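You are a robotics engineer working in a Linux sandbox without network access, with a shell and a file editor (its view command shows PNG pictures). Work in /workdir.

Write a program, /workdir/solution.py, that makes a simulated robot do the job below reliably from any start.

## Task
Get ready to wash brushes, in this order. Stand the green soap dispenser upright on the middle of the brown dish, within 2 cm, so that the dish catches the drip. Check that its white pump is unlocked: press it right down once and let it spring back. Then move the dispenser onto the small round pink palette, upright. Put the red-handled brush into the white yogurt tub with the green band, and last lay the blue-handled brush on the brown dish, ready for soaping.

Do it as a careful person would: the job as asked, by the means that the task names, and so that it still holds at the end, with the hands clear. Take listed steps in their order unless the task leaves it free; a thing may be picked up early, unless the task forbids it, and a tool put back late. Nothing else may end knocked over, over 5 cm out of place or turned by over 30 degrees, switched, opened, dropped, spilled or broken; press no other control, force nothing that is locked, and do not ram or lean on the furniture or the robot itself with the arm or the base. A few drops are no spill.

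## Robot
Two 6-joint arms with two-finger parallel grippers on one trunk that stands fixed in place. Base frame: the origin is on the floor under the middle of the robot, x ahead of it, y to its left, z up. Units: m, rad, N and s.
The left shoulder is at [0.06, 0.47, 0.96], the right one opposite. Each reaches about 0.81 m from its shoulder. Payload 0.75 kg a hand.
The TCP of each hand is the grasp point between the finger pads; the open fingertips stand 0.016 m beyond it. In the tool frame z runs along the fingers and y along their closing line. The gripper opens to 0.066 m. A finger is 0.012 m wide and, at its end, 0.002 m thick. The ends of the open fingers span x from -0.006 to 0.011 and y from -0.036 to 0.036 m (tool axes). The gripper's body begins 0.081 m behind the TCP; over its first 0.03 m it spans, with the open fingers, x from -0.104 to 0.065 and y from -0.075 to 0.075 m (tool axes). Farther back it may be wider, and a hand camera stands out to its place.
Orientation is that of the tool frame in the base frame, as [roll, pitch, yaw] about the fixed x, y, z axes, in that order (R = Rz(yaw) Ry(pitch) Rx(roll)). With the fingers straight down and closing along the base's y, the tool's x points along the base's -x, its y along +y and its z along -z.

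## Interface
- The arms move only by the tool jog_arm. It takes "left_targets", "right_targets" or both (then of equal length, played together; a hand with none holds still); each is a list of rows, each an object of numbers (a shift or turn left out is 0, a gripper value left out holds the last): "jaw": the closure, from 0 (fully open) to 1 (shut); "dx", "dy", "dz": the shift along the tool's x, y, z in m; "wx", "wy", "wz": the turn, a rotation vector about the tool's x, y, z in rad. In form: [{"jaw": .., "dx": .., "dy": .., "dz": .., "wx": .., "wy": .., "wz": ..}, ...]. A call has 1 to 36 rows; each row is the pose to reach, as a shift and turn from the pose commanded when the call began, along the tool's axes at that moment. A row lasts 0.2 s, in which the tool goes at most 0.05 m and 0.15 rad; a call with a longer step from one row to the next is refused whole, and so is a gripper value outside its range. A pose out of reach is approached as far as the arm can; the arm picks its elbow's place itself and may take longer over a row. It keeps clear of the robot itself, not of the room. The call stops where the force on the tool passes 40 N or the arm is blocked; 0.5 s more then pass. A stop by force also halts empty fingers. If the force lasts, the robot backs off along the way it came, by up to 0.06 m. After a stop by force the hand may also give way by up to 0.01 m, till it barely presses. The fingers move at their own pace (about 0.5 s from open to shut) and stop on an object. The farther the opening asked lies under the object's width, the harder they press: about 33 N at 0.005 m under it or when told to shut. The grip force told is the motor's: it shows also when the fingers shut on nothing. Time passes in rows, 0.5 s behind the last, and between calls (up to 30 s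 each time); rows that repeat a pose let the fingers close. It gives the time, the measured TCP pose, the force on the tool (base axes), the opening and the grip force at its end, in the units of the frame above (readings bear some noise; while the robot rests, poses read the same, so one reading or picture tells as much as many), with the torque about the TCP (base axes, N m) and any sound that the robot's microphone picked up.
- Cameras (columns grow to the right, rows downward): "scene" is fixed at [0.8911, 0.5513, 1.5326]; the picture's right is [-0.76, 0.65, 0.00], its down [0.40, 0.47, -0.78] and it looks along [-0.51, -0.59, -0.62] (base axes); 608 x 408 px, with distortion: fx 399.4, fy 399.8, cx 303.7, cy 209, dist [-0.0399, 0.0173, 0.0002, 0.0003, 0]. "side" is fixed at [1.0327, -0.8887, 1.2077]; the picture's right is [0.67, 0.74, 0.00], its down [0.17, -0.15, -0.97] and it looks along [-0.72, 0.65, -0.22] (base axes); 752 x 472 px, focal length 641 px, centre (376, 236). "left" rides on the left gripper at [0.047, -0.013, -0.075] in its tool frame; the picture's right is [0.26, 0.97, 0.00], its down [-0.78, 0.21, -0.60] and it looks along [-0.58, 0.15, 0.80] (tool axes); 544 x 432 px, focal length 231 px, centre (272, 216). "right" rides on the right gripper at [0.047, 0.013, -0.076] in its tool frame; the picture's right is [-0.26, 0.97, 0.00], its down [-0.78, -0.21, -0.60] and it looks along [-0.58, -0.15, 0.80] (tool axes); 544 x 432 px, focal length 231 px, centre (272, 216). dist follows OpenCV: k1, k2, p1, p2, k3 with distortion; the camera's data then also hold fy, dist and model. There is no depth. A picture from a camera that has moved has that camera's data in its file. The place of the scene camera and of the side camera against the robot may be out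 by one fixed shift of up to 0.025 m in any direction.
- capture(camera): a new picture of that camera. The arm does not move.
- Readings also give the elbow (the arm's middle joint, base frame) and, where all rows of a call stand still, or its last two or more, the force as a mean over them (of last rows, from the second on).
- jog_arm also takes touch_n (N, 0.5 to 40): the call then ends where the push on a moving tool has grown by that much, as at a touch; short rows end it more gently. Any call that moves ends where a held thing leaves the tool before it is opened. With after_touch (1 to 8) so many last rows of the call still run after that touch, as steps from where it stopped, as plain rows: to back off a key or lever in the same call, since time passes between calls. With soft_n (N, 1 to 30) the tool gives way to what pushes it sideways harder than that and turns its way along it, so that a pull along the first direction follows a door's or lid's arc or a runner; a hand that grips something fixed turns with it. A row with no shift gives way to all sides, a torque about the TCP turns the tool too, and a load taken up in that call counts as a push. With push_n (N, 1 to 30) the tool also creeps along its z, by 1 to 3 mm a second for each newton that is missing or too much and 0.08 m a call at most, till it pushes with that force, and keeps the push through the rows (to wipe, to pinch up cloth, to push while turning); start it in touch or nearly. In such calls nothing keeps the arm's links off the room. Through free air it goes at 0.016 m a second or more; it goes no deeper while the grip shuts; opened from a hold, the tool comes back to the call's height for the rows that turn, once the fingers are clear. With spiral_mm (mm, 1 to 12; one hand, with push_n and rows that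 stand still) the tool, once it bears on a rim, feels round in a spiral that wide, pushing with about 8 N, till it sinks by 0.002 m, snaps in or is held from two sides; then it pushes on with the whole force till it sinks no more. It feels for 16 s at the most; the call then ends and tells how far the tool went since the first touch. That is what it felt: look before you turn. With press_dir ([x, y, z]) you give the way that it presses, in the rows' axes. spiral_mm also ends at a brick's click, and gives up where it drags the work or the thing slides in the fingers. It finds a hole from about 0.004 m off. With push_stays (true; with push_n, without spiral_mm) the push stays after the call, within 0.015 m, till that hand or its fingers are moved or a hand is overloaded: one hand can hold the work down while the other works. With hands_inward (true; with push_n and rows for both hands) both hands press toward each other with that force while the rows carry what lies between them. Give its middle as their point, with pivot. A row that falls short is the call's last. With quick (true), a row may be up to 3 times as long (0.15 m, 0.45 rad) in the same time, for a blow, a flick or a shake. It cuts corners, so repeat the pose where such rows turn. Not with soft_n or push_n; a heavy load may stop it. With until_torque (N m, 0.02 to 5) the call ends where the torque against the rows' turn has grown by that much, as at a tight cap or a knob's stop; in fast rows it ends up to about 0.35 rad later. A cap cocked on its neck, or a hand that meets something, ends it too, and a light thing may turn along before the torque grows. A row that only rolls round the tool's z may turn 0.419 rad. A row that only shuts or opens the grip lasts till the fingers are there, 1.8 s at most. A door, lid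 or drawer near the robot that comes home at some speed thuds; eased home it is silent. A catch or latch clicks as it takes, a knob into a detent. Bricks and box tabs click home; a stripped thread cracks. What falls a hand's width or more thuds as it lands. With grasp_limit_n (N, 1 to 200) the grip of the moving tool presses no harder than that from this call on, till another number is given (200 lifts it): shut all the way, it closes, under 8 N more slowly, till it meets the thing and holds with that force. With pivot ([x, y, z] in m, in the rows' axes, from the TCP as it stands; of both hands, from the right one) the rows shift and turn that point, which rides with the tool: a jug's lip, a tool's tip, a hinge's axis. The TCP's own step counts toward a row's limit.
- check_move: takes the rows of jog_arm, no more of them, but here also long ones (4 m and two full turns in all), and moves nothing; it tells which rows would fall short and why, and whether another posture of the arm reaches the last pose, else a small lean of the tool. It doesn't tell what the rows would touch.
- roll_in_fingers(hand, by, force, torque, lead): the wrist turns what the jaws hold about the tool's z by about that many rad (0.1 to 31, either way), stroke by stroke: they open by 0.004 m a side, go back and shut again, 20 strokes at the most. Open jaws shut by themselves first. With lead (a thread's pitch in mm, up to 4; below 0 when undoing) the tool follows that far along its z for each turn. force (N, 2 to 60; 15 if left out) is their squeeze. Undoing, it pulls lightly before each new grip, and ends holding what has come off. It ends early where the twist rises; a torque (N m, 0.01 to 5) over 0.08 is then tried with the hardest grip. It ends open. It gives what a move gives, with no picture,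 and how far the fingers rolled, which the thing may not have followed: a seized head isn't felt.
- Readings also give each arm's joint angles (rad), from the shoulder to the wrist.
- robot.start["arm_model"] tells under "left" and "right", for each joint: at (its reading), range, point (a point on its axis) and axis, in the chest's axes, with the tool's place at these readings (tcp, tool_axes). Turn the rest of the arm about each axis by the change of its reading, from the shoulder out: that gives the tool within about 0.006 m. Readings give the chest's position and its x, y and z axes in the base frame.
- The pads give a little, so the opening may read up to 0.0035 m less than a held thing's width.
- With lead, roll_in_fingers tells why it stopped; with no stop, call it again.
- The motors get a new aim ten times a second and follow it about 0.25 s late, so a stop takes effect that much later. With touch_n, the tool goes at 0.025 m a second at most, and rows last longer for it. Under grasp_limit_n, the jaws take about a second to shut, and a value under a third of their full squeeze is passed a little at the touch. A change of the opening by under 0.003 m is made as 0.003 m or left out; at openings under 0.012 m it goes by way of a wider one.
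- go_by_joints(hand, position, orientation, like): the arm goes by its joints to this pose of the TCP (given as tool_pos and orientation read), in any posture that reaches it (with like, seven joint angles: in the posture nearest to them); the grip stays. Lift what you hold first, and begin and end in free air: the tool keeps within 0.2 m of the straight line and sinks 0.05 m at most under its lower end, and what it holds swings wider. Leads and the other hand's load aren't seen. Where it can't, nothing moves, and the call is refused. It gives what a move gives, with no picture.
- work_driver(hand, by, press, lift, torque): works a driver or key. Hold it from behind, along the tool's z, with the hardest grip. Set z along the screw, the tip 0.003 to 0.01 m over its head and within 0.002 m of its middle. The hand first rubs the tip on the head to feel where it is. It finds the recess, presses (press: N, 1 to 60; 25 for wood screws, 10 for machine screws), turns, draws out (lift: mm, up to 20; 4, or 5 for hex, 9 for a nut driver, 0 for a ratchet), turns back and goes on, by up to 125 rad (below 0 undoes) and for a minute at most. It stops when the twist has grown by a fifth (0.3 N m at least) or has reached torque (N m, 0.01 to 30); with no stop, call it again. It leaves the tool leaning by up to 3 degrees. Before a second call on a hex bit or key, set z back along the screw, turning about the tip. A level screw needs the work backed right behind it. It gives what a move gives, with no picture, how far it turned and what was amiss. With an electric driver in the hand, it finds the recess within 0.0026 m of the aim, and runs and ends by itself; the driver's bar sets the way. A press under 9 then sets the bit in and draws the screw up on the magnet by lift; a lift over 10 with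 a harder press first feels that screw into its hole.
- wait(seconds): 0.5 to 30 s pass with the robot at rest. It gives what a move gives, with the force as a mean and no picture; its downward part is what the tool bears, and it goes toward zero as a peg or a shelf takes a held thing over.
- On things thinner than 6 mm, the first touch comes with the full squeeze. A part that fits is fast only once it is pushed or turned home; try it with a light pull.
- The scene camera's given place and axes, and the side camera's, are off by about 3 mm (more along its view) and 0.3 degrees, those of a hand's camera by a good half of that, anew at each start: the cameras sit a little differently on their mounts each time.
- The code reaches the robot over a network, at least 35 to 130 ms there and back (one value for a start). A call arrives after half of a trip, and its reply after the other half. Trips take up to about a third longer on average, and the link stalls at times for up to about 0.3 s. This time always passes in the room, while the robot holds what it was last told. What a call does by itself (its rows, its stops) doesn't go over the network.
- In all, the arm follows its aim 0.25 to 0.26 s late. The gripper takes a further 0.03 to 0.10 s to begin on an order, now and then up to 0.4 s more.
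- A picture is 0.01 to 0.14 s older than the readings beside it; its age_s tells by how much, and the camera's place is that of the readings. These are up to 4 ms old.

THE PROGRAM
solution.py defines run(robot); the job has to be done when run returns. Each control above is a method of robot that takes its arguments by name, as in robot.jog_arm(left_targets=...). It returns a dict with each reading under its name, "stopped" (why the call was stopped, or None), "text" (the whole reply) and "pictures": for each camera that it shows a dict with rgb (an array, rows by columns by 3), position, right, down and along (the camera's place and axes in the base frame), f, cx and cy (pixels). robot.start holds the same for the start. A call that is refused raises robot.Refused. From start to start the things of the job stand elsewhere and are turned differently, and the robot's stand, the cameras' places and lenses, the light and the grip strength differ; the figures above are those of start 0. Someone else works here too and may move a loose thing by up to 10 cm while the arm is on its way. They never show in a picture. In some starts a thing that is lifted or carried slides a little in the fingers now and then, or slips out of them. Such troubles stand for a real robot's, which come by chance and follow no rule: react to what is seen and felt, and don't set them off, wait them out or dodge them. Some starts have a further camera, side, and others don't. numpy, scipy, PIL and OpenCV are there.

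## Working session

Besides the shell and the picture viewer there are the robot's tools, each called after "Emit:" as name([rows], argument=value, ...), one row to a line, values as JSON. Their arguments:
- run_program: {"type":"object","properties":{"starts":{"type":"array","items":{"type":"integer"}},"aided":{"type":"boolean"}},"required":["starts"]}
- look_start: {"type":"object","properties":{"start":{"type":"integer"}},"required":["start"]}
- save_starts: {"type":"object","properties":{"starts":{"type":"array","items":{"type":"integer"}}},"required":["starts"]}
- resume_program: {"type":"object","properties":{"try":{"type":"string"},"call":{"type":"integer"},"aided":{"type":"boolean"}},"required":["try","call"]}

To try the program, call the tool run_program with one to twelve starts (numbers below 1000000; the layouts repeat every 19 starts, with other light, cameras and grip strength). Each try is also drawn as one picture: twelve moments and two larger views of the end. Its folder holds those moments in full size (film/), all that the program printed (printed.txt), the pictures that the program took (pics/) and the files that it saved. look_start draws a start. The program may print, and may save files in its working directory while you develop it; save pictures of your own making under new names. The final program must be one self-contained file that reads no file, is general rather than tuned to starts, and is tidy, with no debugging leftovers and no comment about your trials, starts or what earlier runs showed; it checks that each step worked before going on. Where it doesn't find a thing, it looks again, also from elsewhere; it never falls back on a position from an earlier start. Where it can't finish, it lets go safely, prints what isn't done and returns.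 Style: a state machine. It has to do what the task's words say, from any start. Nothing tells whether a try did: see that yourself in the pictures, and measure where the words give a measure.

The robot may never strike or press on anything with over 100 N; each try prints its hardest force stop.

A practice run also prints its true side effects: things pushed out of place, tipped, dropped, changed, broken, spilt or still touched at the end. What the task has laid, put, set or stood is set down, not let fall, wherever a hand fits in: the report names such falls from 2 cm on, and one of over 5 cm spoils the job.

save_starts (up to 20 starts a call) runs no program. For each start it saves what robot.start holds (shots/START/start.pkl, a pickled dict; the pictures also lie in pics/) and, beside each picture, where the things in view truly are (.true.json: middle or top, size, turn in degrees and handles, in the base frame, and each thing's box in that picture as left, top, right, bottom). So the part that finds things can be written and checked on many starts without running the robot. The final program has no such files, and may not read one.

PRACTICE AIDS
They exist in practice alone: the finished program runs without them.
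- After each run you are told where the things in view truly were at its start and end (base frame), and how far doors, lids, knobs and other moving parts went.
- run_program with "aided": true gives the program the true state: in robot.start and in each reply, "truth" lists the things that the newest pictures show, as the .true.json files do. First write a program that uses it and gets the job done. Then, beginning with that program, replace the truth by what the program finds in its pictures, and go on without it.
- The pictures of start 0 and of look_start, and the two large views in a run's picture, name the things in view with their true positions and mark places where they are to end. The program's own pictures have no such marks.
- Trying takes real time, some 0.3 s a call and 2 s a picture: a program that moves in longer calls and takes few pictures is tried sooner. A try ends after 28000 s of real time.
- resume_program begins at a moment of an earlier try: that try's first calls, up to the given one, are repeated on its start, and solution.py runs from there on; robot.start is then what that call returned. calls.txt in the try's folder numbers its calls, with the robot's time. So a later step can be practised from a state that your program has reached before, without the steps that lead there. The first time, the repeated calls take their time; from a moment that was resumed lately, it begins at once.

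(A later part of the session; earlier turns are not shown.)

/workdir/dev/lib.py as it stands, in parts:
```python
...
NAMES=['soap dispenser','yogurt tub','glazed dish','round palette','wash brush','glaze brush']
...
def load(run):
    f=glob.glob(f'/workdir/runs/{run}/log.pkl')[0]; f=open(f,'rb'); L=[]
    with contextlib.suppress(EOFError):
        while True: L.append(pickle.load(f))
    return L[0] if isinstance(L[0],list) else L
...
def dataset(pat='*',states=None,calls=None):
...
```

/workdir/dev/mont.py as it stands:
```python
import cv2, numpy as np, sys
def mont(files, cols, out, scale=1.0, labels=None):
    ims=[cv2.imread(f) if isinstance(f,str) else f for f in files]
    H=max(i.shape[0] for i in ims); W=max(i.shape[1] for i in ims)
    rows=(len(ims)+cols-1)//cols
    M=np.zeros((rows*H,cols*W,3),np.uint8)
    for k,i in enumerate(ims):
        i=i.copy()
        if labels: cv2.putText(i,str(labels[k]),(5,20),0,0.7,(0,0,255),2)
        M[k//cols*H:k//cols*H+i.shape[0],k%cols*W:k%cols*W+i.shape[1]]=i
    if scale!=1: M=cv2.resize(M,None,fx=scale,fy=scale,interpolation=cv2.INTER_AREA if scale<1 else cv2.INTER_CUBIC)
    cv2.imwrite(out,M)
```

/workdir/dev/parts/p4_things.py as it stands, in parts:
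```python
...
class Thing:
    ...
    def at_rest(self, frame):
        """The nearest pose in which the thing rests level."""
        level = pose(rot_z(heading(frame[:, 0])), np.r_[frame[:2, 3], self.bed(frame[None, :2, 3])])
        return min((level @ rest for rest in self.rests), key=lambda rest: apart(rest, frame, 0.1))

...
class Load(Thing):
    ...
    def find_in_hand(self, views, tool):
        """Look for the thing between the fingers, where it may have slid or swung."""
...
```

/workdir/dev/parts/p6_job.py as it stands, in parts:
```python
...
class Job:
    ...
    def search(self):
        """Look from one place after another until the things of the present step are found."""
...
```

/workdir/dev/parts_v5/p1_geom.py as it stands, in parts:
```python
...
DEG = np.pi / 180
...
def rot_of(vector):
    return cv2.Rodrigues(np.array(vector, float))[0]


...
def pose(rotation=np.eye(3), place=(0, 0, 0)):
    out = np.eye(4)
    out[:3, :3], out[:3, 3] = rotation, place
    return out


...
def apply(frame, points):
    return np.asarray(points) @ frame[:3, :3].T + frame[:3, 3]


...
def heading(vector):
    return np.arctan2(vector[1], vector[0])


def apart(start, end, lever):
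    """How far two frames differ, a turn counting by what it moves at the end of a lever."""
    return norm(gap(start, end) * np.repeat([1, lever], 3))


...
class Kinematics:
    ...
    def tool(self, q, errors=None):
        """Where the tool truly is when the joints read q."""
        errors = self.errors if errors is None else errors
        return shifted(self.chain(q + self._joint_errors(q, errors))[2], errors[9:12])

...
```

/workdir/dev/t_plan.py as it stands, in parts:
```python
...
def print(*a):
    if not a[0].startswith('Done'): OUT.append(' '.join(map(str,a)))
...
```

Emit:
run_program(starts=[28,44,47,54,59,61,62,65,66,67,73,74], aided=true)

```text
start 28: the program ran to its end; ended at 292 s after 224 calls; force stops 0; side effects: none; picture: runs/026_start28/film.png
truly, at the start (base frame, m): soap dispenser middle [0.515, -0.184, 0.848], turned 90.0 degrees; glazed dish middle [0.465, -0.016, 0.793], turned 91.0 degrees; soap dispenser pump middle [0.515, -0.194, 0.938], slid to -0.0 (shut 0.0, open 0.013); round palette middle [0.391, -0.213, 0.786], turned 4.0 degrees; wash brush middle [0.498, 0.24, 0.786], turned -84.0 degrees; yogurt tub middle [0.611, 0.118, 0.844], turned 14.0 degrees; glaze brush middle [0.358, 0.194, 0.786], turned 125.0 degrees
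truly, at the end (base frame, m): soap dispenser middle [0.392, -0.213, 0.861], turned 104.0 degrees; glazed dish middle [0.465, -0.016, 0.793], turned 91.0 degrees; soap dispenser pump middle [0.394, -0.222, 0.95], slid to -0.0 (shut 0.0, open 0.013); round palette middle [0.391, -0.213, 0.786], turned 4.0 degrees; wash brush middle [0.498, 0.24, 0.786], turned -84.0 degrees; yogurt tub middle [0.611, 0.118, 0.844], turned 14.0 degrees; glaze brush middle [0.358, 0.194, 0.786], turned 125.0 degrees; string spool middle [0.36, 0.45, 0.818], turned 90.0 degrees; twine offcut middle [0.46, 0.454, 0.782]; card set middle [0.64, 0.388, 0.819], turned 108.0 degrees; card set middle [0.645, 0.386, 0.822], turned 120.0 degrees; card set middle [0.649, 0.387, 0.825], turned 112.0 degrees; card set middle [0.655, 0.382, 0.828], turned 117.0 degrees
truly, parts that move: soap dispenser pump slides from 0 (shut) to 13 (open) mm: -0 at the start, -0 to -0 on the way, -0 at the end; stickered laptop lid turns from 0 (shut) to 135 (open) degrees: 107 at the start, 107 to 107 on the way, 107 at the end

start 44: the program ran to its end; ended at 360 s after 257 calls; force stops 0; side effects: none; picture: runs/026_start44/film.png
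truly, at the start (base frame, m): soap dispenser middle [0.478, -0.219, 0.848], turned 90.0 degrees; glazed dish middle [0.605, -0.046, 0.793], turned 19.0 degrees; soap dispenser pump middle [0.478, -0.229, 0.938], slid to -0.0 (shut 0.0, open 0.013); round palette middle [0.364, -0.216, 0.786], turned -98.0 degrees; wash brush middle [0.474, 0.157, 0.786], turned 88.0 degrees; yogurt tub middle [0.643, 0.163, 0.844], turned 91.0 degrees; glaze brush middle [0.331, 0.194, 0.786], turned -108.0 degrees
truly, at the end (base frame, m): soap dispenser middle [0.364, -0.213, 0.861], turned 92.0 degrees; glazed dish middle [0.605, -0.046, 0.793], turned 19.0 degrees; soap dispenser pump middle [0.365, -0.223, 0.95], slid to -0.0 (shut 0.0, open 0.013); round palette middle [0.364, -0.216, 0.786], turned -98.0 degrees; wash brush middle [0.474, 0.157, 0.786], turned 88.0 degrees; yogurt tub middle [0.643, 0.163, 0.844], turned 91.0 degrees; glaze brush middle [0.331, 0.194, 0.786], turned -108.0 degrees; string spool middle [0.36, 0.45, 0.818], turned 90.0 degrees; twine offcut middle [0.46, 0.454, 0.782]; card set middle [0.64, 0.388, 0.819], turned 108.0 degrees; card set middle [0.645, 0.386, 0.822], turned 120.0 degrees; card set middle [0.649, 0.387, 0.825], turned 112.0 degrees; card set middle [0.655, 0.383, 0.828], turned 117.0 degrees
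truly, parts that move: soap dispenser pump slides from 0 (shut) to 13 (open) mm: -0 at the start, -0 to -0 on the way, -0 at the end; stickered laptop lid turns from 0 (shut) to 135 (open) degrees: 107 at the start, 107 to 107 on the way, 107 at the end

start 47: the program ran to its end; ended at 314 s after 225 calls; force stops 0; side effects: none; picture: runs/026_start47/film.png
truly, at the start (base frame, m): soap dispenser middle [0.515, -0.184, 0.848], turned 90.0 degrees; glazed dish middle [0.465, -0.016, 0.793], turned 91.0 degrees; soap dispenser pump middle [0.515, -0.194, 0.938], slid to -0.0 (shut 0.0, open 0.013); round palette middle [0.391, -0.213, 0.786], turned 4.0 degrees; wash brush middle [0.498, 0.24, 0.786], turned -84.0 degrees; yogurt tub middle [0.611, 0.118, 0.844], turned 14.0 degrees; glaze brush middle [0.358, 0.194, 0.786], turned 125.0 degrees; string spool middle [0.36, 0.45, 0.818], turned 90.0 degrees
truly, at the end (base frame, m): soap dispenser middle [0.392, -0.213, 0.861], turned 104.0 degrees; glazed dish middle [0.465, -0.016, 0.793], turned 91.0 degrees; soap dispenser pump middle [0.395, -0.223, 0.95], slid to -0.0 (shut 0.0, open 0.013); round palette middle [0.391, -0.213, 0.786], turned 4.0 degrees; wash brush middle [0.498, 0.24, 0.786], turned -84.0 degrees; yogurt tub middle [0.611, 0.118, 0.844], turned 14.0 degrees; glaze brush middle [0.358, 0.194, 0.786], turned 125.0 degrees; string spool middle [0.36, 0.45, 0.818], turned 90.0 degrees; twine offcut middle [0.46, 0.454, 0.782]; card set middle [0.64, 0.388, 0.819], turned 108.0 degrees; card set middle [0.645, 0.386, 0.822], turned 120.0 degrees; card set middle [0.649, 0.387, 0.825], turned 112.0 degrees; card set middle [0.655, 0.383, 0.828], turned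 117.0 degrees; card set middle [0.638, 0.393, 0.816], turned 116.0 degrees; paperback book middle [0.643, 0.365, 0.797], turned 110.0 degrees
truly, parts that move: soap dispenser pump slides from 0 (shut) to 13 (open) mm: -0 at the start, -0 to -0 on the way, -0 at the end; stickered laptop lid turns from 0 (shut) to 135 (open) degrees: 107 at the start, 107 to 107 on the way, 107 at the end

start 54: the program ran to its end; ended at 360 s after 263 calls; force stops 0; side effects: none; picture: runs/026_start54/film.png
truly, at the start (base frame, m): soap dispenser middle [0.648, -0.228, 0.848], turned 90.0 degrees; glazed dish middle [0.427, -0.005, 0.793], turned 144.0 degrees; soap dispenser pump middle [0.648, -0.238, 0.938], slid to -0.0 (shut 0.0, open 0.013); round palette middle [0.422, -0.191, 0.786], turned -22.0 degrees; wash brush middle [0.463, 0.242, 0.786], turned -102.0 degrees; yogurt tub middle [0.574, 0.206, 0.844], turned 80.0 degrees; glaze brush middle [0.388, 0.212, 0.786], turned 91.0 degrees; string spool middle [0.36, 0.45, 0.818], turned 90.0 degrees
truly, at the end (base frame, m): soap dispenser middle [0.423, -0.19, 0.861], turned 106.0 degrees; glazed dish middle [0.427, -0.005, 0.793], turned 144.0 degrees; soap dispenser pump middle [0.426, -0.2, 0.95], slid to -0.0 (shut 0.0, open 0.013); round palette middle [0.422, -0.191, 0.786], turned -22.0 degrees; wash brush middle [0.463, 0.242, 0.786], turned -102.0 degrees; yogurt tub middle [0.574, 0.206, 0.844], turned 80.0 degrees; glaze brush middle [0.388, 0.212, 0.786], turned 91.0 degrees; string spool middle [0.36, 0.45, 0.818], turned 90.0 degrees; twine offcut middle [0.46, 0.454, 0.782]; card set middle [0.64, 0.388, 0.819], turned 108.0 degrees; card set middle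 [0.645, 0.386, 0.822], turned 120.0 degrees; card set middle [0.649, 0.387, 0.825], turned 112.0 degrees; card set middle [0.655, 0.383, 0.828], turned 117.0 degrees; card set middle [0.638, 0.393, 0.816], turned 116.0 degrees; paperback book middle [0.643, 0.365, 0.797], turned 110.0 degrees
truly, parts that move: soap dispenser pump slides from 0 (shut) to 13 (open) mm: -0 at the start, -0 to 0.3 on the way, -0 at the end; stickered laptop lid turns from 0 (shut) to 135 (open) degrees: 107 at the start, 107 to 107 on the way, 107 at the end

start 59: the program ran to its end; ended at 329 s after 247 calls; force stops 0; side effects: none; picture: runs/026_start59/film.png
truly, at the start (base frame, m): soap dispenser middle [0.574, -0.322, 0.848], turned 90.0 degrees; glazed dish middle [0.591, -0.112, 0.793], turned 96.0 degrees; soap dispenser pump middle [0.574, -0.332, 0.938], slid to -0.0 (shut 0.0, open 0.013); round palette middle [0.405, -0.243, 0.786], turned 27.0 degrees; wash brush middle [0.474, 0.263, 0.786], turned -175.0 degrees; yogurt tub middle [0.628, 0.094, 0.844], turned 48.0 degrees; glaze brush middle [0.393, 0.1, 0.786], turned 74.0 degrees; string spool middle [0.41, 0.4, 0.818], turned 90.0 degrees
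truly, at the end (base frame, m): soap dispenser middle [0.402, -0.241, 0.861], turned 85.0 degrees; glazed dish middle [0.591, -0.112, 0.793], turned 96.0 degrees; soap dispenser pump middle [0.401, -0.25, 0.95], slid to -0.0 (shut 0.0, open 0.013); round palette middle [0.405, -0.243, 0.786], turned 27.0 degrees; wash brush middle [0.474, 0.263, 0.786], turned -175.0 degrees; yogurt tub middle [0.628, 0.094, 0.844], turned 48.0 degrees; glaze brush middle [0.393, 0.1, 0.786], turned 74.0 degrees; string spool middle [0.41, 0.4, 0.818], turned 90.0 degrees; twine offcut middle [0.51, 0.404, 0.782]
truly, parts that move: soap dispenser pump slides from 0 (shut) to 13 (open) mm: -0 at the start, -0 to -0 on the way, -0 at the end; stickered laptop lid turns from 0 (shut) to 135 (open) degrees: 107 at the start, 107 to 107 on the way, 107 at the end

start 61: the program ran to its end; ended at 306 s after 222 calls; force stops 0; side effects: none; picture: runs/026_start61/film.png
truly, at the start (base frame, m): soap dispenser middle [0.672, -0.128, 0.848], turned 90.0 degrees; glazed dish middle [0.519, -0.017, 0.793], turned -93.0 degrees; soap dispenser pump middle [0.672, -0.138, 0.938], slid to -0.0 (shut 0.0, open 0.013); round palette middle [0.531, -0.188, 0.786], turned 15.0 degrees; wash brush middle [0.468, 0.243, 0.786], turned 96.0 degrees; yogurt tub middle [0.568, 0.133, 0.844], turned 88.0 degrees; glaze brush middle [0.423, 0.026, 0.786], turned -90.0 degrees
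truly, at the end (base frame, m): soap dispenser middle [0.533, -0.188, 0.861], turned 87.0 degrees; glazed dish middle [0.519, -0.017, 0.793], turned -93.0 degrees; soap dispenser pump middle [0.532, -0.197, 0.95], slid to -0.0 (shut 0.0, open 0.013); round palette middle [0.531, -0.188, 0.786], turned 15.0 degrees; wash brush middle [0.468, 0.243, 0.786], turned 96.0 degrees; yogurt tub middle [0.568, 0.133, 0.844], turned 88.0 degrees; glaze brush middle [0.423, 0.026, 0.786], turned -90.0 degrees; string spool middle [0.36, 0.45, 0.818], turned 90.0 degrees; twine offcut middle [0.46, 0.454, 0.782]; card set middle [0.64, 0.388, 0.819], turned 108.0 degrees; card set middle [0.645, 0.386, 0.822], turned 120.0 degrees; card set middle [0.649, 0.387, 0.825], turned 112.0 degrees; card set middle [0.655, 0.382, 0.828], turned 117.0 degrees
truly, parts that move: soap dispenser pump slides from 0 (shut) to 13 (open) mm: -0 at the start, -0 to -0 on the way, -0 at the end; stickered laptop lid turns from 0 (shut) to 135 (open) degrees: 107 at the start, 107 to 107 on the way, 107 at the end

start 62: the program ran to its end; ended at 374 s after 270 calls; force stops 0; side effects: none; picture: runs/026_start62/film.png
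truly, at the start (base frame, m): soap dispenser middle [0.64, -0.223, 0.848], turned 90.0 degrees; glazed dish middle [0.597, 0.041, 0.793], turned 9.0 degrees; soap dispenser pump middle [0.64, -0.233, 0.938], slid to -0.0 (shut 0.0, open 0.013); round palette middle [0.431, -0.13, 0.786], turned 159.0 degrees; wash brush middle [0.422, 0.333, 0.786], turned -8.0 degrees; yogurt tub middle [0.597, 0.21, 0.844], turned 92.0 degrees; glaze brush middle [0.358, 0.143, 0.786], turned 122.0 degrees
truly, at the end (base frame, m): soap dispenser middle [0.433, -0.13, 0.861], turned 102.0 degrees; glazed dish middle [0.597, 0.039, 0.793], turned 8.0 degrees; soap dispenser pump middle [0.435, -0.14, 0.95], slid to -0.0 (shut 0.0, open 0.013); round palette middle [0.431, -0.13, 0.786], turned 159.0 degrees; wash brush middle [0.422, 0.333, 0.786], turned -8.0 degrees; yogurt tub middle [0.597, 0.21, 0.844], turned 92.0 degrees; glaze brush middle [0.358, 0.143, 0.786], turned 122.0 degrees; string spool middle [0.36, 0.5, 0.818], turned 90.0 degrees
truly, parts that move: soap dispenser pump slides from 0 (shut) to 13 (open) mm: -0 at the start, -0 to -0 on the way, -0 at the end; stickered laptop lid turns from 0 (shut) to 135 (open) degrees: 107 at the start, 107 to 107 on the way, 107 at the end

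start 65: the program ran to its end; ended at 315 s after 226 calls; force stops 0; side effects: none; picture: runs/026_start65/film.png
truly, at the start (base frame, m): soap dispenser middle [0.531, -0.179, 0.848], turned 90.0 degrees; glazed dish middle [0.424, 0.045, 0.793], turned 2.0 degrees; soap dispenser pump middle [0.531, -0.189, 0.938], slid to -0.0 (shut 0.0, open 0.013); round palette middle [0.384, -0.182, 0.786], turned 132.0 degrees; wash brush middle [0.475, 0.249, 0.786], turned -73.0 degrees; yogurt tub middle [0.624, 0.197, 0.844], turned 157.0 degrees; glaze brush middle [0.377, 0.231, 0.786], turned -88.0 degrees; string spool middle [0.36, 0.5, 0.818], turned 90.0 degrees
truly, at the end (base frame, m): soap dispenser middle [0.386, -0.182, 0.861], turned 123.0 degrees; glazed dish middle [0.424, 0.045, 0.793], turned 2.0 degrees; soap dispenser pump middle [0.392, -0.19, 0.95], slid to -0.0 (shut 0.0, open 0.013); round palette middle [0.384, -0.182, 0.786], turned 132.0 degrees; wash brush middle [0.475, 0.249, 0.786], turned -73.0 degrees; yogurt tub middle [0.624, 0.197, 0.844], turned 157.0 degrees; glaze brush middle [0.377, 0.231, 0.786], turned -88.0 degrees; string spool middle [0.36, 0.5, 0.818], turned 90.0 degrees
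truly, parts that move: soap dispenser pump slides from 0 (shut) to 13 (open) mm: -0 at the start, -0 to -0 on the way, -0 at the end; stickered laptop lid turns from 0 (shut) to 135 (open) degrees: 107 at the start, 107 to 107 on the way, 107 at the end

start 66: the program ran to its end; ended at 304 s after 223 calls; force stops 0; side effects: none; picture: runs/026_start66/film.png
truly, at the start (base frame, m): soap dispenser middle [0.515, -0.184, 0.848], turned 90.0 degrees; glazed dish middle [0.465, -0.016, 0.793], turned 91.0 degrees; soap dispenser pump middle [0.515, -0.194, 0.938], slid to -0.0 (shut 0.0, open 0.013); round palette middle [0.391, -0.213, 0.786], turned 4.0 degrees; wash brush middle [0.498, 0.24, 0.786], turned -84.0 degrees; yogurt tub middle [0.611, 0.118, 0.844], turned 14.0 degrees; glaze brush middle [0.358, 0.194, 0.786], turned 125.0 degrees
truly, at the end (base frame, m): soap dispenser middle [0.391, -0.21, 0.861], turned 100.0 degrees; glazed dish middle [0.465, -0.016, 0.793], turned 91.0 degrees; soap dispenser pump middle [0.392, -0.219, 0.95], slid to -0.0 (shut 0.0, open 0.013); round palette middle [0.391, -0.213, 0.786], turned 4.0 degrees; wash brush middle [0.498, 0.24, 0.786], turned -84.0 degrees; yogurt tub middle [0.611, 0.118, 0.844], turned 14.0 degrees; glaze brush middle [0.358, 0.194, 0.786], turned 125.0 degrees; string spool middle [0.36, 0.45, 0.818], turned 90.0 degrees; twine offcut middle [0.46, 0.454, 0.782]; card set middle [0.64, 0.388, 0.819], turned 108.0 degrees; card set middle [0.645, 0.386, 0.822], turned 120.0 degrees; card set middle [0.649, 0.387, 0.825], turned 112.0 degrees; card set middle [0.655, 0.383, 0.828], turned 117.0 degrees; card set middle [0.638, 0.393, 0.816], turned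 116.0 degrees; paperback book middle [0.643, 0.365, 0.797], turned 110.0 degrees
truly, parts that move: soap dispenser pump slides from 0 (shut) to 13 (open) mm: -0 at the start, -0 to -0 on the way, -0 at the end; stickered laptop lid turns from 0 (shut) to 135 (open) degrees: 107 at the start, 107 to 107 on the way, 107 at the end

start 67: the program ran to its end; ended at 335 s after 253 calls; force stops 0; side effects: none; picture: runs/026_start67/film.png
truly, at the start (base frame, m): soap dispenser middle [0.452, -0.18, 0.848], turned 90.0 degrees; glazed dish middle [0.589, 0.004, 0.793], turned -157.0 degrees; soap dispenser pump middle [0.452, -0.19, 0.938], slid to -0.0 (shut 0.0, open 0.013); round palette middle [0.351, -0.018, 0.786], turned 144.0 degrees; wash brush middle [0.458, 0.255, 0.786], turned 108.0 degrees; yogurt tub middle [0.598, 0.233, 0.844], turned 166.0 degrees; glaze brush middle [0.332, 0.253, 0.786], turned -100.0 degrees
truly, at the end (base frame, m): soap dispenser middle [0.354, -0.014, 0.861], turned 97.0 degrees; glazed dish middle [0.593, 0.003, 0.793], turned -162.0 degrees; soap dispenser pump middle [0.355, -0.024, 0.95], slid to -0.0 (shut 0.0, open 0.013); round palette middle [0.353, -0.017, 0.786], turned 143.0 degrees; wash brush middle [0.458, 0.255, 0.786], turned 108.0 degrees; yogurt tub middle [0.598, 0.233, 0.844], turned 166.0 degrees; glaze brush middle [0.332, 0.253, 0.786], turned -100.0 degrees; string spool middle [0.36, 0.5, 0.818], turned 90.0 degrees
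truly, parts that move: soap dispenser pump slides from 0 (shut) to 13 (open) mm: -0 at the start, -0 to -0 on the way, -0 at the end; stickered laptop lid turns from 0 (shut) to 135 (open) degrees: 107 at the start, 107 to 107 on the way, 107 at the end

start 73: the program ran to its end; ended at 353 s after 250 calls; force stops 0; side effects: none; picture: runs/026_start73/film.png
truly, at the start (base frame, m): soap dispenser middle [0.648, -0.228, 0.848], turned 90.0 degrees; glazed dish middle [0.427, -0.005, 0.793], turned 144.0 degrees; soap dispenser pump middle [0.648, -0.238, 0.938], slid to -0.0 (shut 0.0, open 0.013); round palette middle [0.422, -0.191, 0.786], turned -22.0 degrees; wash brush middle [0.463, 0.242, 0.786], turned -102.0 degrees; yogurt tub middle [0.574, 0.206, 0.844], turned 80.0 degrees; glaze brush middle [0.388, 0.212, 0.786], turned 91.0 degrees
truly, at the end (base frame, m): soap dispenser middle [0.408, -0.236, 0.861], turned 158.0 degrees; glazed dish middle [0.426, -0.003, 0.793], turned 143.0 degrees; soap dispenser pump middle [0.417, -0.239, 0.95], slid to -0.0 (shut 0.0, open 0.013); round palette middle [0.408, -0.236, 0.786], turned -25.0 degrees; wash brush middle [0.463, 0.242, 0.786], turned -102.0 degrees; yogurt tub middle [0.574, 0.206, 0.844], turned 80.0 degrees; glaze brush middle [0.388, 0.212, 0.786], turned 91.0 degrees; string spool middle [0.36, 0.45, 0.818], turned 90.0 degrees; twine offcut middle [0.46, 0.454, 0.782]; card set middle [0.64, 0.388, 0.819], turned 108.0 degrees; card set middle [0.645, 0.386, 0.822], turned 120.0 degrees; card set middle [0.649, 0.387, 0.825], turned 112.0 degrees; card set middle [0.655, 0.382, 0.828], turned 117.0 degrees; paperback book middle [0.643, 0.364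, 0.797], turned 110.0 degrees
truly, parts that move: soap dispenser pump slides from 0 (shut) to 13 (open) mm: -0 at the start, -0 to -0 on the way, -0 at the end; stickered laptop lid turns from 0 (shut) to 135 (open) degrees: 107 at the start, 107 to 107 on the way, 107 at the end
101 Setback: stopped in row 4 (right hand): the held thing left the tool; the commanded pose is now the measured one.

start 74: the program ran to its end; ended at 333 s after 245 calls; force stops 0; side effects: none; picture: runs/026_start74/film.png
truly, at the start (base frame, m): soap dispenser middle [0.549, -0.282, 0.848], turned 90.0 degrees; glazed dish middle [0.567, -0.013, 0.793], turned -140.0 degrees; soap dispenser pump middle [0.549, -0.292, 0.938], slid to -0.0 (shut 0.0, open 0.013); round palette middle [0.386, -0.275, 0.786], turned 116.0 degrees; wash brush middle [0.479, 0.274, 0.786], turned 69.0 degrees; yogurt tub middle [0.624, 0.198, 0.844], turned -118.0 degrees; glaze brush middle [0.335, 0.137, 0.786], turned -78.0 degrees
truly, at the end (base frame, m): soap dispenser middle [0.388, -0.275, 0.861], turned 97.0 degrees; glazed dish middle [0.567, -0.013, 0.793], turned -140.0 degrees; soap dispenser pump middle [0.389, -0.285, 0.95], slid to -0.0 (shut 0.0, open 0.013); round palette middle [0.386, -0.275, 0.786], turned 116.0 degrees; wash brush middle [0.479, 0.274, 0.786], turned 69.0 degrees; yogurt tub middle [0.624, 0.198, 0.844], turned -118.0 degrees; glaze brush middle [0.335, 0.137, 0.786], turned -78.0 degrees; string spool middle [0.36, 0.45, 0.818], turned 90.0 degrees; twine offcut middle [0.46, 0.454, 0.782]; card set middle [0.64, 0.388, 0.819], turned 108.0 degrees; card set middle [0.645, 0.386, 0.822], turned 120.0 degrees
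truly, parts that move: soap dispenser pump slides from 0 (shut) to 13 (open) mm: -0 at the start, -0 to -0 on the way, -0 at the end; stickered laptop lid turns from 0 (shut) to 135 (open) degrees: 107 at the start, 107 to 107 on the way, 107 at the end
```

```bash
cd /workdir/dev; python sm.py 026 | cut -c1-220; cat > sl.py <<'E'
import glob,re,sys
for f in sorted(sum([glob.glob(f'/workdir/runs/{a}*/notes.txt') for a in sys.argv[1:]],[])):
    L=open(f).read().split('\n')
    for i,l in enumerate(L):
        if 'in hand moved' in l:
            mv=[float(v) for v in re.search(r'\((.*)\)',l)[1].split()]; w=[x for x in L[:i] if ' move ' in x and not x.endswith('0.066') and float(x.split()[-1])<.04][-1].split()[-1]
            if max(map(abs,mv[:3]))>5 or 'UNSEEN' in L[i-1]: print(f.split('/')[-2],w,' '.join(L[i-1].split())[:110],[round(m) for m in mv],[x for x in L[i:] if 'STATE' in x][0].split()[2])
E
python sl.py 026; grep -v "find \(red\|blue\|yog\)" ../runs/026_start73/notes.txt | awk '$1>=62 && $1<=112' | cut -c1-165 | sed 's/miss (\([^ ]* [^ ]* [^ ]*\)[^)]*)/miss(\1)/' | head -90
```

```text
026_start28 Rtcas|Rtcas|Rtcas|Rtcas|Rtcas|Rtcas|k wall=516,231MB so0.73 yo0.75 br0.91 pi0.74 re1.08 bl0.96
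    21:yogurt~0.49
026_start44 Rtcas|Rtcas|Rtcas|Rtcas|Rtcas|RtcaRtcas|k wall=613,236MB so0.66 yo0.78 br0.88 pi0.74 re0.80 bl0.95
026_start47 Rtcacas|Rtcas|Rtcas|Rtcas|Rtcas|Rtcas|k wall=549,233MB so0.62 yo0.71 br1.00 pi0.66 re1.11 bl0.97
    21:yogurt~0.35
026_start54 Rtcacas|RtcaRtcas|Rtcacas|RtcaRtcacas|Rtcas|Rtcas|k wall=631,232MB so0.63 yo0.67 br1.05 pi0.71 re1.03 bl0.99
    119:soapERR15@0.63
026_start59 Rtcas|Rtcas|Rtcacas|Rtcacas|Rtcas|RtcaRtcas|k wall=568,237MB so0.62 yo0.56 br0.93 pi0.65 re1.07 bl1.03
026_start61 Rtcas|Rtcas|Rtcacas|Rtcacas|Rtcas|Rtcas|k wall=529,226MB so0.83 yo0.84 br0.68 pi0.74 re1.02 bl1.04
026_start62 Rtcas|Ltcacas|Ltcacas|LtcacasRtcas|Rtcas|Rtcas|k wall=670,226MB so0.63 yo0.76 br0.81 pi0.70 re0.79 bl0.85
    42:blueERR17@1.02 145:soapERR11@0.67 233:yogurtERR8@0.94
026_start65 Rtcas|Rtcas|Rtcas|Rtcas|Rtcas|Rtcas|k wall=541,232MB so0.69 yo0.88 br1.01 pi0.83 re1.00 bl1.03
026_start66 Rtcas|Rtcas|Rtcas|Rtcas|Rtcas|Rtcacas|k wall=546,232MB so0.67 yo0.75 br0.87 pi0.78 re1.08 bl0.97
    21:yogurt~0.49 217:redERR8@1.12
026_start67 Rtcas|Rtcacas|Rtcas|Rtcas|Rtcacacas|Rtcas|k wall=603,223MB so0.65 yo0.75 br0.90 pi0.65 re0.97 bl1.02
    55:yogurtERR8@0.94 130:yogurtERR8@0.90 175:pink~0.52 175:soap~0.60 179:soap~0.53 183:pink~0.58 183:soap~0.59 216:yogurtERR7@0.94
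026_start73 Rtcas|Rtcas|RtcR?Rtcas|Rtcacas|Rtcas|Rtcas|k wall=599,228MB so0.63 yo0.83 br0.77 pi0.66 re0.93 bl0.81
    21:pink~0.39 43:blue~-0.04 58:blue~0.32 125:blue~0.41 136:blue~0.11 199:blue~0.51
    101 PRINT Setback: stopped in row 4 (right hand): the held thing left the tool; the commanded pose is now the measured one.
026_start74 Rtcas|Rtcas|Rtcas|Rtcas|Rtcas|Rtcas|k wall=601,239MB so0.68 yo0.88 br0.95 pi0.81 re0.78 bl1.03
026_start44 0.0201 212 find soap dispenser 0.87 (604.8 -42.9 855.0) yaw -134 tilt 1.1 err (1.8 2.1 0.0) tyaw 47.0 ttilt 1 [-4, 0, -42, 14, 16, 10] CHOOSE
026_start54 0.0181 72 find soap dispenser 0.83 (428.4 -5.4 855.7) yaw -59 tilt 3.2 err (-2.6 0.6 -0.3) tyaw 117.0 ttilt 3 [5, 1, -44, 46, -3, -8] CHOOSE
026_start54 0.0185 119 find soap dispenser 0.63 (419.2 -174.7 872.3) yaw -80 tilt 4.3 err (-4.8 15.3 11.3) tyaw 102.0 ttilt 0 [-5, 10, -10, -72, 35, 1] CARRY
026_start54 0.0181 130 find soap dispenser 0.83 (425.6 -16.1 885.9) yaw -80 tilt 3.8 err (-3.4 1.9 0.9) tyaw 100.0 ttilt 4 [2, -8, -11, 62, -9, 8] SET_DOWN
026_start54 0.0194 154 find soap dispenser 0.81 (426.6 -6.8 854.7) yaw -83 tilt 1.4 err (-2.4 0.2 -0.3) tyaw 105.0 ttilt 1 [4, -6, -46, -21, -13, 13] CHOOSE
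026_start59 0.0208 206 find soap dispenser 0.84 (580.9 -115.4 855.3) yaw -110 tilt 1.5 err (-2.1 -2.4 0.3) tyaw 69.0 ttilt 2 [5, 4, -51, -6, -8, 3] CHOOSE
026_start62 0.0128 67 find soap dispenser 0.82 (588.2 46.6 875.8) yaw -108 tilt 15.3 err (0.2 0.6 0.8) tyaw 84.0 ttilt 15 [-28, 11, -15, 102, 247, 29] CARRY
026_start62 0.0227 145 find soap dispenser 0.67 (601.2 34.3 874.8) yaw -93 tilt 3.6 err (11.2 11.3 0.8) tyaw 102.0 ttilt 14 [7, -10, -21, -36, -43, 9] CARRY
026_start62 0.0222 159 find soap dispenser 0.72 (423.5 -130.1 880.4) yaw -107 tilt 6.1 err (5.5 3.9 1.4) tyaw 87.0 ttilt 14 [-16, -4, 0, -30, 106, 16] SET_DOWN
026_start67 0.015 175 find soap dispenser 0.60 UNSEEN (368.4 -15.1 883.4) yaw -87 tilt 0.7 err (-0.6 -12.1 22.4) tyaw 99.0 ttilt [0, 0, 0, 0, 0, 0] CARRY
026_start67 0.015 179 find soap dispenser 0.53 UNSEEN (368.4 -15.1 883.4) yaw -87 tilt 0.7 err (-0.6 -12.1 22.4) tyaw 100.0 ttil [0, 0, 0, 0, 0, 0] CARRY
026_start67 0.015 183 find soap dispenser 0.59 UNSEEN (368.4 -15.1 883.4) yaw -87 tilt 0.7 err (-1.6 -12.1 22.4) tyaw 100.0 ttil [0, 0, 0, 0, 0, 0] CARRY
026_start67 0.0146 196 find soap dispenser 0.83 (591.5 10.4 867.9) yaw -131 tilt 3.1 err (-3.5 -1.6 0.9) tyaw 55.0 ttilt 3 [4, 4, -22, -34, 35, 7] CARRY
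026_start73 0.0272 125 find soap dispenser 0.89 (424.4 25.1 906.2) yaw 3 tilt 32.8 err (-1.6 2.1 0.2) tyaw -177.0 ttilt 33 [-3, 66, 19, 577, 14, 2] SET_DOWN
026_start74 0.0269 79 find soap dispenser 0.79 (388.4 -277.9 873.4) yaw -92 tilt 0.5 err (1.4 2.1 0.4) tyaw 89.0 ttilt 1 [1, -3, -6, 1, -12, -6] SET_DOWN
026_start74 0.0267 153 find soap dispenser 0.76 (388.1 -273.2 871.5) yaw -104 tilt 4.9 err (2.1 3.8 -0.5) tyaw 74.0 ttilt 3 [1, -7, -6, -82, -24, -19] SET_DOWN
62     move r (424.9 -6.1 913.5) miss(0.6 -0.5 1.8) F [-12.4, -9.5, 3.3] load 0.0 w 0.0661
64   find soap dispenser 0.63  (423.9 -5.8 855.5) yaw -62 tilt 0.0 err (-2.1 -0.8 0.5) tyaw 121.0 ttilt 0
65     grip r 0.0302 33.5 (425.4 -4.7 913.1) [ 0.61  0.97  1.12  1.34  1.16 -2.04]
65 STATE CARRY t=109 cpu=27 wall=231
66     move r (426.0 -3.5 954.2) miss(0.6 1.2 -0.5) F [-1.4, -0.6, -11.6] load 3.0 w 0.0302
67     move r (424.7 -22.0 956.4) miss(-0.4 1.1 1.7) F [19.5, 12.4, -8.1] load 3.0 w 0.0302
68     move r (424.4 -42.1 954.0) miss(-0.4 -0.6 0.2) F [18.8, 11.9, -8.9] load 3.0 w 0.0302
69     move r (423.6 -78.6 954.9) miss(-0.5 -0.2 1.1) F [18.6, 10.2, -7.8] load 3.0 w 0.0302
70     move r (424.0 -97.7 952.1) miss(0.2 -0.9 -1.5) F [17.0, 9.5, -9.0] load 3.0 w 0.0302
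71     move r (422.3 -134.2 945.9) miss(-0.8 -0.6 0.9) F [16.6, 7.0, -10.2] load 3.0 w 0.0302
72     move r (421.9 -151.7 936.7) miss(-1.0 0.4 -0.1) F [17.5, 5.1, -9.4] load 3.0 w 0.0302
73     move r (422.3 -170.4 935.8) miss(-0.2 0.1 -1.1) F [15.3, 5.2, -10.0] load 3.0 w 0.0302
74     move r (422.2 -188.7 937.1) miss(0.0 0.2 0.3) F [15.9, 5.2, -9.4] load 3.0 w 0.0302
74 STATE AIM t=122 cpu=27 wall=251
75     TRUE soap dispenser [0.423, -0.189, 0.878] 105.0 1 [0.81, 0.947] None
77   find brown dish 1.07  (424.6 -2.6 793.0) yaw -8 tilt 0.0 err (-2.4 2.4 0.0) tyaw 144.0 ttilt 0
77   find pink palette 1.01  (420.4 -188.0 786.0) yaw -1 tilt 0.0 err (-1.6 3.0 0.0) tyaw -22.0 ttilt 0
77   find soap dispenser 0.87  (421.2 -186.2 879.0) yaw -75 tilt 0.5 err (-1.8 2.8 1.0) tyaw 105.0 ttilt 1
77   in hand moved (-0.6 2.8 -0.5 -4.8 11.1 23.9)
77 STATE SET_DOWN t=122 cpu=28 wall=255
78     move r (420.8 -189.9 938.4) miss(-0.3 1.1 0.4) F [15.9, 5.4, -11.1] load 3.0 w 0.0302
79     move r (420.2 -191.0 928.3) miss(-0.8 -0.1 -0.4) F [2.3, 2.0, 2.5] load 3.0 w 0.0302
80     move r (420.8 -191.4 919.5) miss(-0.3 -0.4 0.7) F [1.5, -0.1, 4.1] load 3.0 w 0.0302
81     move r (421.8 -190.9 919.2) miss(0.7 0.0 1.4) F [-13.4, -3.9, 6.4] load 0.0 w 0.0302
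82     TRUE soap dispenser [0.423, -0.19, 0.861] 105.0 0 [0.792, 0.929] None
83   find pink palette 1.03  (420.6 -188.7 786.0) yaw 5 tilt 0.0 err (-1.4 2.3 0.0) tyaw -22.0 ttilt 0
84     grip r 0.0661 0.1 (423.1 -190.9 916.5) [ 0.25  0.63  1.77  1.43  1.18 -2.4 ]
85     move r (425.1 -255.9 939.6) miss(-0.7 0.8 -0.7) F [8.8, 2.2, -8.0] load 0.0 w 0.0661
88   find brown dish 1.05  (424.5 -2.9 793.0) yaw -11 tilt 0.0 err (-2.5 2.1 0.0) tyaw 144.0 ttilt 0
88   find pink palette 1.07  (420.4 -188.7 786.0) yaw -2 tilt 0.0 err (-1.6 2.3 0.0) tyaw -22.0 ttilt 0
88   find soap dispenser 1.00  (421.4 -187.7 860.5) yaw -75 tilt 0.0 err (-1.6 2.3 -0.5) tyaw 105.0 ttilt 0
88 STATE CHOOSE t=133 cpu=29 wall=272
88 PRINT Done: stand the dispenser on the pink palette.
88 STATE CHOOSE t=133 cpu=29 wall=272
88   plan right grasp (0.0 0.0 124.7) [-0.93  0.16 -0.34] goal (424.5 -2.9 787.0) [ 0.26  0.65  1.73  1.39  1.22 -2.37] [ 0.64  0.87  1.33  1.54  0.94 -2.15]
88 STATE TAKE t=133 cpu=29 wall=272
89     move l (324.3 126.3 1058.3) miss(0.1 0.3 -2.6) F [8.1, -13.3, 4.6] load 0.0 w 0.0661
90     move r (427.8 -252.7 938.8) miss(0.3 0.5 -1.8) F [-13.5, -1.0, 2.5] load 0.0 w 0.0661
92   find soap dispenser 0.88  (422.3 -188.5 860.5) yaw -78 tilt 0.0 err (-0.7 1.5 -0.5) tyaw 105.0 ttilt 0
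92   find brown dish 0.97  (425.1 -4.7 793.0) yaw 1 tilt 0.0 err (-1.9 0.3 0.0) tyaw 144.0 ttilt 0
92   find pink palette 0.66  (420.4 -188.7 786.0) yaw -2 tilt 0.0 err (-1.6 2.3 0.0) tyaw -22.0 ttilt 0
93     move r (424.6 -206.4 922.1) miss(1.6 -0.9 -0.7) F [4.5, -0.4, 4.1] load 0.0 w 0.0661
94     move r (423.6 -206.2 923.7) miss(0.7 -0.7 0.8) F [12.7, 1.9, -8.4] load 0.0 w 0.0661
95     move r (422.6 -188.8 918.5) miss(0.3 -0.3 1.8) F [-12.9, -5.8, 4.2] load 0.0 w 0.0661
97   find soap dispenser 0.71  (421.4 -188.0 860.5) yaw -76 tilt 0.0 err (-1.6 2.0 -0.5) tyaw 105.0 ttilt 0
98     grip r 0.0294 32.3 (423.9 -187.6 918.4) [ 0.26  0.63  1.77  1.44  1.17 -2.38]
98 STATE CARRY t=149 cpu=31 wall=293
99     move r (423.4 -187.6 937.1) miss(-0.4 -0.0 -0.0) F [-1.1, 1.6, -12.1] load 3.0 w 0.0294
100     move r (424.0 -170.1 939.9) miss(-0.2 -0.8 2.7) F [-13.9, -6.2, 1.4] load 3.0 w 0.0294
101    TEXT stopped in row 4 (right hand): the held thing left the tool; the commanded pose is now the measured one
101 PRINT Setback: stopped in row 4 (right hand): the held thing left the tool; the commanded pose is now the measured one.
101 STATE RECOVER t=154 cpu=31 wall=299
102     grip r 0.0661 0.0 (426.0 -150.6 940.8) [ 0.35  0.61  1.71  1.47  1.11 -2.29]
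104     move r (426.6 -216.6 964.6) miss(-1.3 -0.1 0.2) F [13.0, 3.8, -5.6] load 0.0 w 0.0661
104 STATE SEARCH t=160 cpu=31 wall=308
105     move l (361.3 157.5 1071.5) miss(1.3 -2.5 -8.5) F [-12.7, 12.8, -10.1] load 0.0 w 0.0661
107     move r (359.1 -160.1 1080.3) miss(-0.9 -0.1 0.3) F [-8.1, -9.7, -4.4] load 0.0 w 0.0661
108     TRUE soap dispenser [0.444, -0.1, 0.813] 168.0 82 [0.778, 0.849] None
108     TRUE round palette [0.408, -0.236, 0.786] -25.0 0 [0.78, 0.792] None
110   find soap dispenser 1.00  (442.2 -97.1 814.0) yaw -11 tilt 82.2 err (-1.8 2.9 1.0) tyaw 168.0 ttilt 82
110   find brown dish 1.03  (425.4 -2.2 793.0) yaw 3 tilt 0.0 err (-1.6 1.8 0.0) tyaw 144.0 ttilt 0
110   find pink palette 1.11  (406.5 -232.8 786.0) yaw 13 tilt 0.0 err (-1.5 3.2 0.0) tyaw -25.0 ttilt 0
110 STATE CHOOSE t=170 cpu=34 wall=325
110   plan right grasp (0.0 0.0 124.7) [0. 1. 0.] goal (425.4 -2.2 787.0) [ 0.81  1.09  0.76  0.03  1.18 -0.63] [ 0.63  0.99  1.37  1.94  1.2  -2.49]
110 STATE TAKE t=170 cpu=34 wall=326
111     move l (325.3 127.4 1054.5) miss(-0.8 -1.2 -8.8) F [9.2, -12.0, 5.3] load 0.0 w 0.0661
112     move r (451.0 -49.2 892.2) miss(-0.0 2.5 1.3) F [-14.6, -15.7, -1.1] load 0.0 w 0.0661
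```

```bash
cd /workdir/dev; export OMP_NUM_THREADS=1 OPENBLAS_NUM_THREADS=1
(python mkset.py 026_start5 026_start44 025_start59 025_start65 > o1 & python mkset.py 026_start62 026_start67 026_start7 025_start67 > o2; wait); cat o1 o2 | tr '\n' ' '
cat > u3.py <<'E'
exec(open('lib.py').read())
C={'026_start44':[212],'026_start54':[72,119,130,154],'026_start59':[206],'026_start62':[67,145,159],'026_start67':[175,179,183,196],'026_start73':[125],'026_start74':[79,153],'025_start59':[81],'025_start65':[31],'025_start67':[78],'023_start54':[31],'024_start74':[30],'014_start28':[81],'016_start11':[55,138],'016_start15':[48,72],'016_start8':[49]}
for run in list(C)[int(sys.argv[1])::2]:
  S=pickle.load(open(f'/workdir/runs/{run}/snap.pkl','rb')); N=open(f'/workdir/runs/{run}/notes.txt').read().split('\n')
  for run,l,J,V in dataset(run,calls=[c-2 for c in C[run]]):
    c=l['call']+2; t=J.things[0]; tr=l['truth'][NAMES[0]]
    F=[f for i,n,f in S if i==c and n==t.name][-1]; mv=np.array([float(x) for x in [n for n in N if n.startswith(f'{c}   in hand')][0].split('(')[1][:-1].split()])/1e3
    E=pose(rot_of(mv[3:]).T@F[:3,:3],F[:3,3]-mv[:3]); r=[r for r in l['views'] if r['camera']!='scene' and r['width']<.04][0]
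    arm=types.SimpleNamespace(tool=J.arms[r['camera']].kinematics.tool(r['q']),width=r['width'])
    got=[]; t.frame=E; t.adopt=got.append; t0=time.time()
    t.find_in_hand(V,arm if 'arm' in t.find_in_hand.__code__.co_varnames else arm.tool); f=got[0]
    print(run,c,'w',r['width'],'%.2f'%f.grade,'err',((apply(f.frame,(0,0,.0685))-tr['centre'])*1e3).round(),'tilt %.0f/%.0f'%(np.arccos(f.frame[2,2])/DEG,tr['tilt']),'dyaw %.0f'%((heading(f.frame[:,0])/DEG-tr['yaw'])%360-180),'rest',not apart(t.at_rest(f.frame),f.frame,.04)>.005,'%.1fs'%(time.time()-t0),flush=True)
E
python u3.py 0 > o1 & python u3.py 1 > o2; wait; echo; sort o1 o2
```

```text
025_start59 28  025_start65 27  026_start44 38  026_start54 44  026_start59 40  025_start67 31  026_start62 43  026_start67 40  026_start73 39  026_start74 35  
014_start28 81 w 0.0146 0.96 err [-3.  1. -1.] tilt 6/6 dyaw -7 rest True 0.4s
016_start11 138 w 0.0283 0.74 err [ 2. -7. -3.] tilt 19/25 dyaw 4 rest False 0.3s
023_start54 31 w 0.014 0.86 err [-3. -1. -0.] tilt 17/15 dyaw -9 rest False 0.3s
024_start74 30 w 0.0299 0.78 err [ 4.  0. -4.] tilt 6/6 dyaw 2 rest False 0.4s
025_start59 81 w 0.0244 0.73 err [1. 1. 1.] tilt 17/18 dyaw -20 rest False 0.3s
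025_start65 31 w 0.0282 0.85 err [-3.  2. -1.] tilt 9/9 dyaw 2 rest False 0.0s
025_start67 78 w 0.0211 0.93 err [-5. -2.  0.] tilt 6/7 dyaw -1 rest False 0.3s
026_start44 212 w 0.0201 0.88 err [2. 2. 0.] tilt 1/1 dyaw -1 rest True 0.4s
026_start54 119 w 0.0185 0.65 err [-5. 16. 12.] tilt 5/0 dyaw -2 rest False 0.4s
026_start54 130 w 0.0181 0.84 err [-3.  2.  1.] tilt 4/4 dyaw 0 rest False 0.0s
026_start54 154 w 0.0194 0.80 err [-2.  0. -0.] tilt 1/1 dyaw -8 rest True 0.4s
026_start54 72 w 0.0181 0.83 err [-3.  1. -0.] tilt 3/3 dyaw 4 rest True 0.4s
026_start59 206 w 0.0208 0.84 err [-2. -2.  0.] tilt 2/2 dyaw 1 rest True 0.4s
026_start62 145 w 0.0227 0.66 err [11. 11.  1.] tilt 4/14 dyaw -15 rest False 0.3s
026_start62 159 w 0.0222 0.72 err [5. 4. 1.] tilt 6/14 dyaw -14 rest False 0.3s
026_start62 67 w 0.0128 0.82 err [0. 0. 1.] tilt 15/15 dyaw -12 rest False 0.3s
026_start67 175 w 0.015 0.60 err [-2. -1. -2.] tilt 22/1 dyaw -6 rest False 0.4s
026_start67 179 w 0.015 0.54 err [-5.  9. 16.] tilt 61/1 dyaw -15 rest False 0.3s
026_start67 183 w 0.0148 0.59 err [ -2.   0. -13.] tilt 9/1 dyaw -7 rest False 0.3s
026_start67 196 w 0.0146 0.82 err [-3. -2.  1.] tilt 3/3 dyaw -6 rest False 0.4s
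026_start73 125 w 0.0272 0.89 err [-2.  2.  0.] tilt 33/33 dyaw -0 rest False 0.4s
026_start74 153 w 0.0267 0.75 err [ 2.  4. -0.] tilt 5/3 dyaw 2 rest False 0.0s
026_start74 79 w 0.0269 0.79 err [1. 2. 0.] tilt 1/1 dyaw -1 rest False 0.0s
```

```bash
cd /workdir/dev; ls; wc -l parts/*; cat build.sh
```

```text
an1.py
an10.py
an11.py
an2.py
an3.py
an4.py
an5.py
an6.py
an7.py
an8.py
an9.py
base0.py
build.sh
c2.py
c3.py
c4.py
c5.py
c6.py
c7.py
c8.py
cam0.py
cl.py
ctr.py
data
dbg.py
drop.py
e1.py
e2.py
e3.py
e3_old.py
e4.py
ed.py
final_022.py
g6.pkl
gt3.pkl
h1.py
h2.py
h2_A.txt
h2_B.txt
h2_base.txt
h3.py
held.pkl
lib.py
lib_old.py
m1.py
m2.py
m3.py
map0.pkl
mkset.py
mont.py
o1
o1.npy
o2
parts
parts_old
parts_v1
parts_v2
parts_v3
parts_v4
parts_v5
pr.py
res.py
shape.py
shuttle.py
sl.py
sm.py
t2.py
t3.py
t4.py
t_adj.py
t_cal.py
t_det.py
t_fall.py
t_lie.py
t_mem.py
t_plan.py
tf.sh
tmap.py
tp.sh
u1.py
u2.py
u3.py
unused.py
x.py
x1.py
x2.py
x3.py
  240 parts/p1_geom.py
  271 parts/p2_view.py
  166 parts/p3_arm.py
  482 parts/p4_things.py
  274 parts/p5_plan.py
  442 parts/p6_job.py
 1875 total
#!/bin/sh
cd /workdir/dev; if [ "$1" = final ]; then cat parts/p*.py > ../solution.py; else cat parts/p*.py dbg.py $1 > ../solution.py; fi; python -m py_compile ../solution.py; wc -l ../solution.py; date
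```

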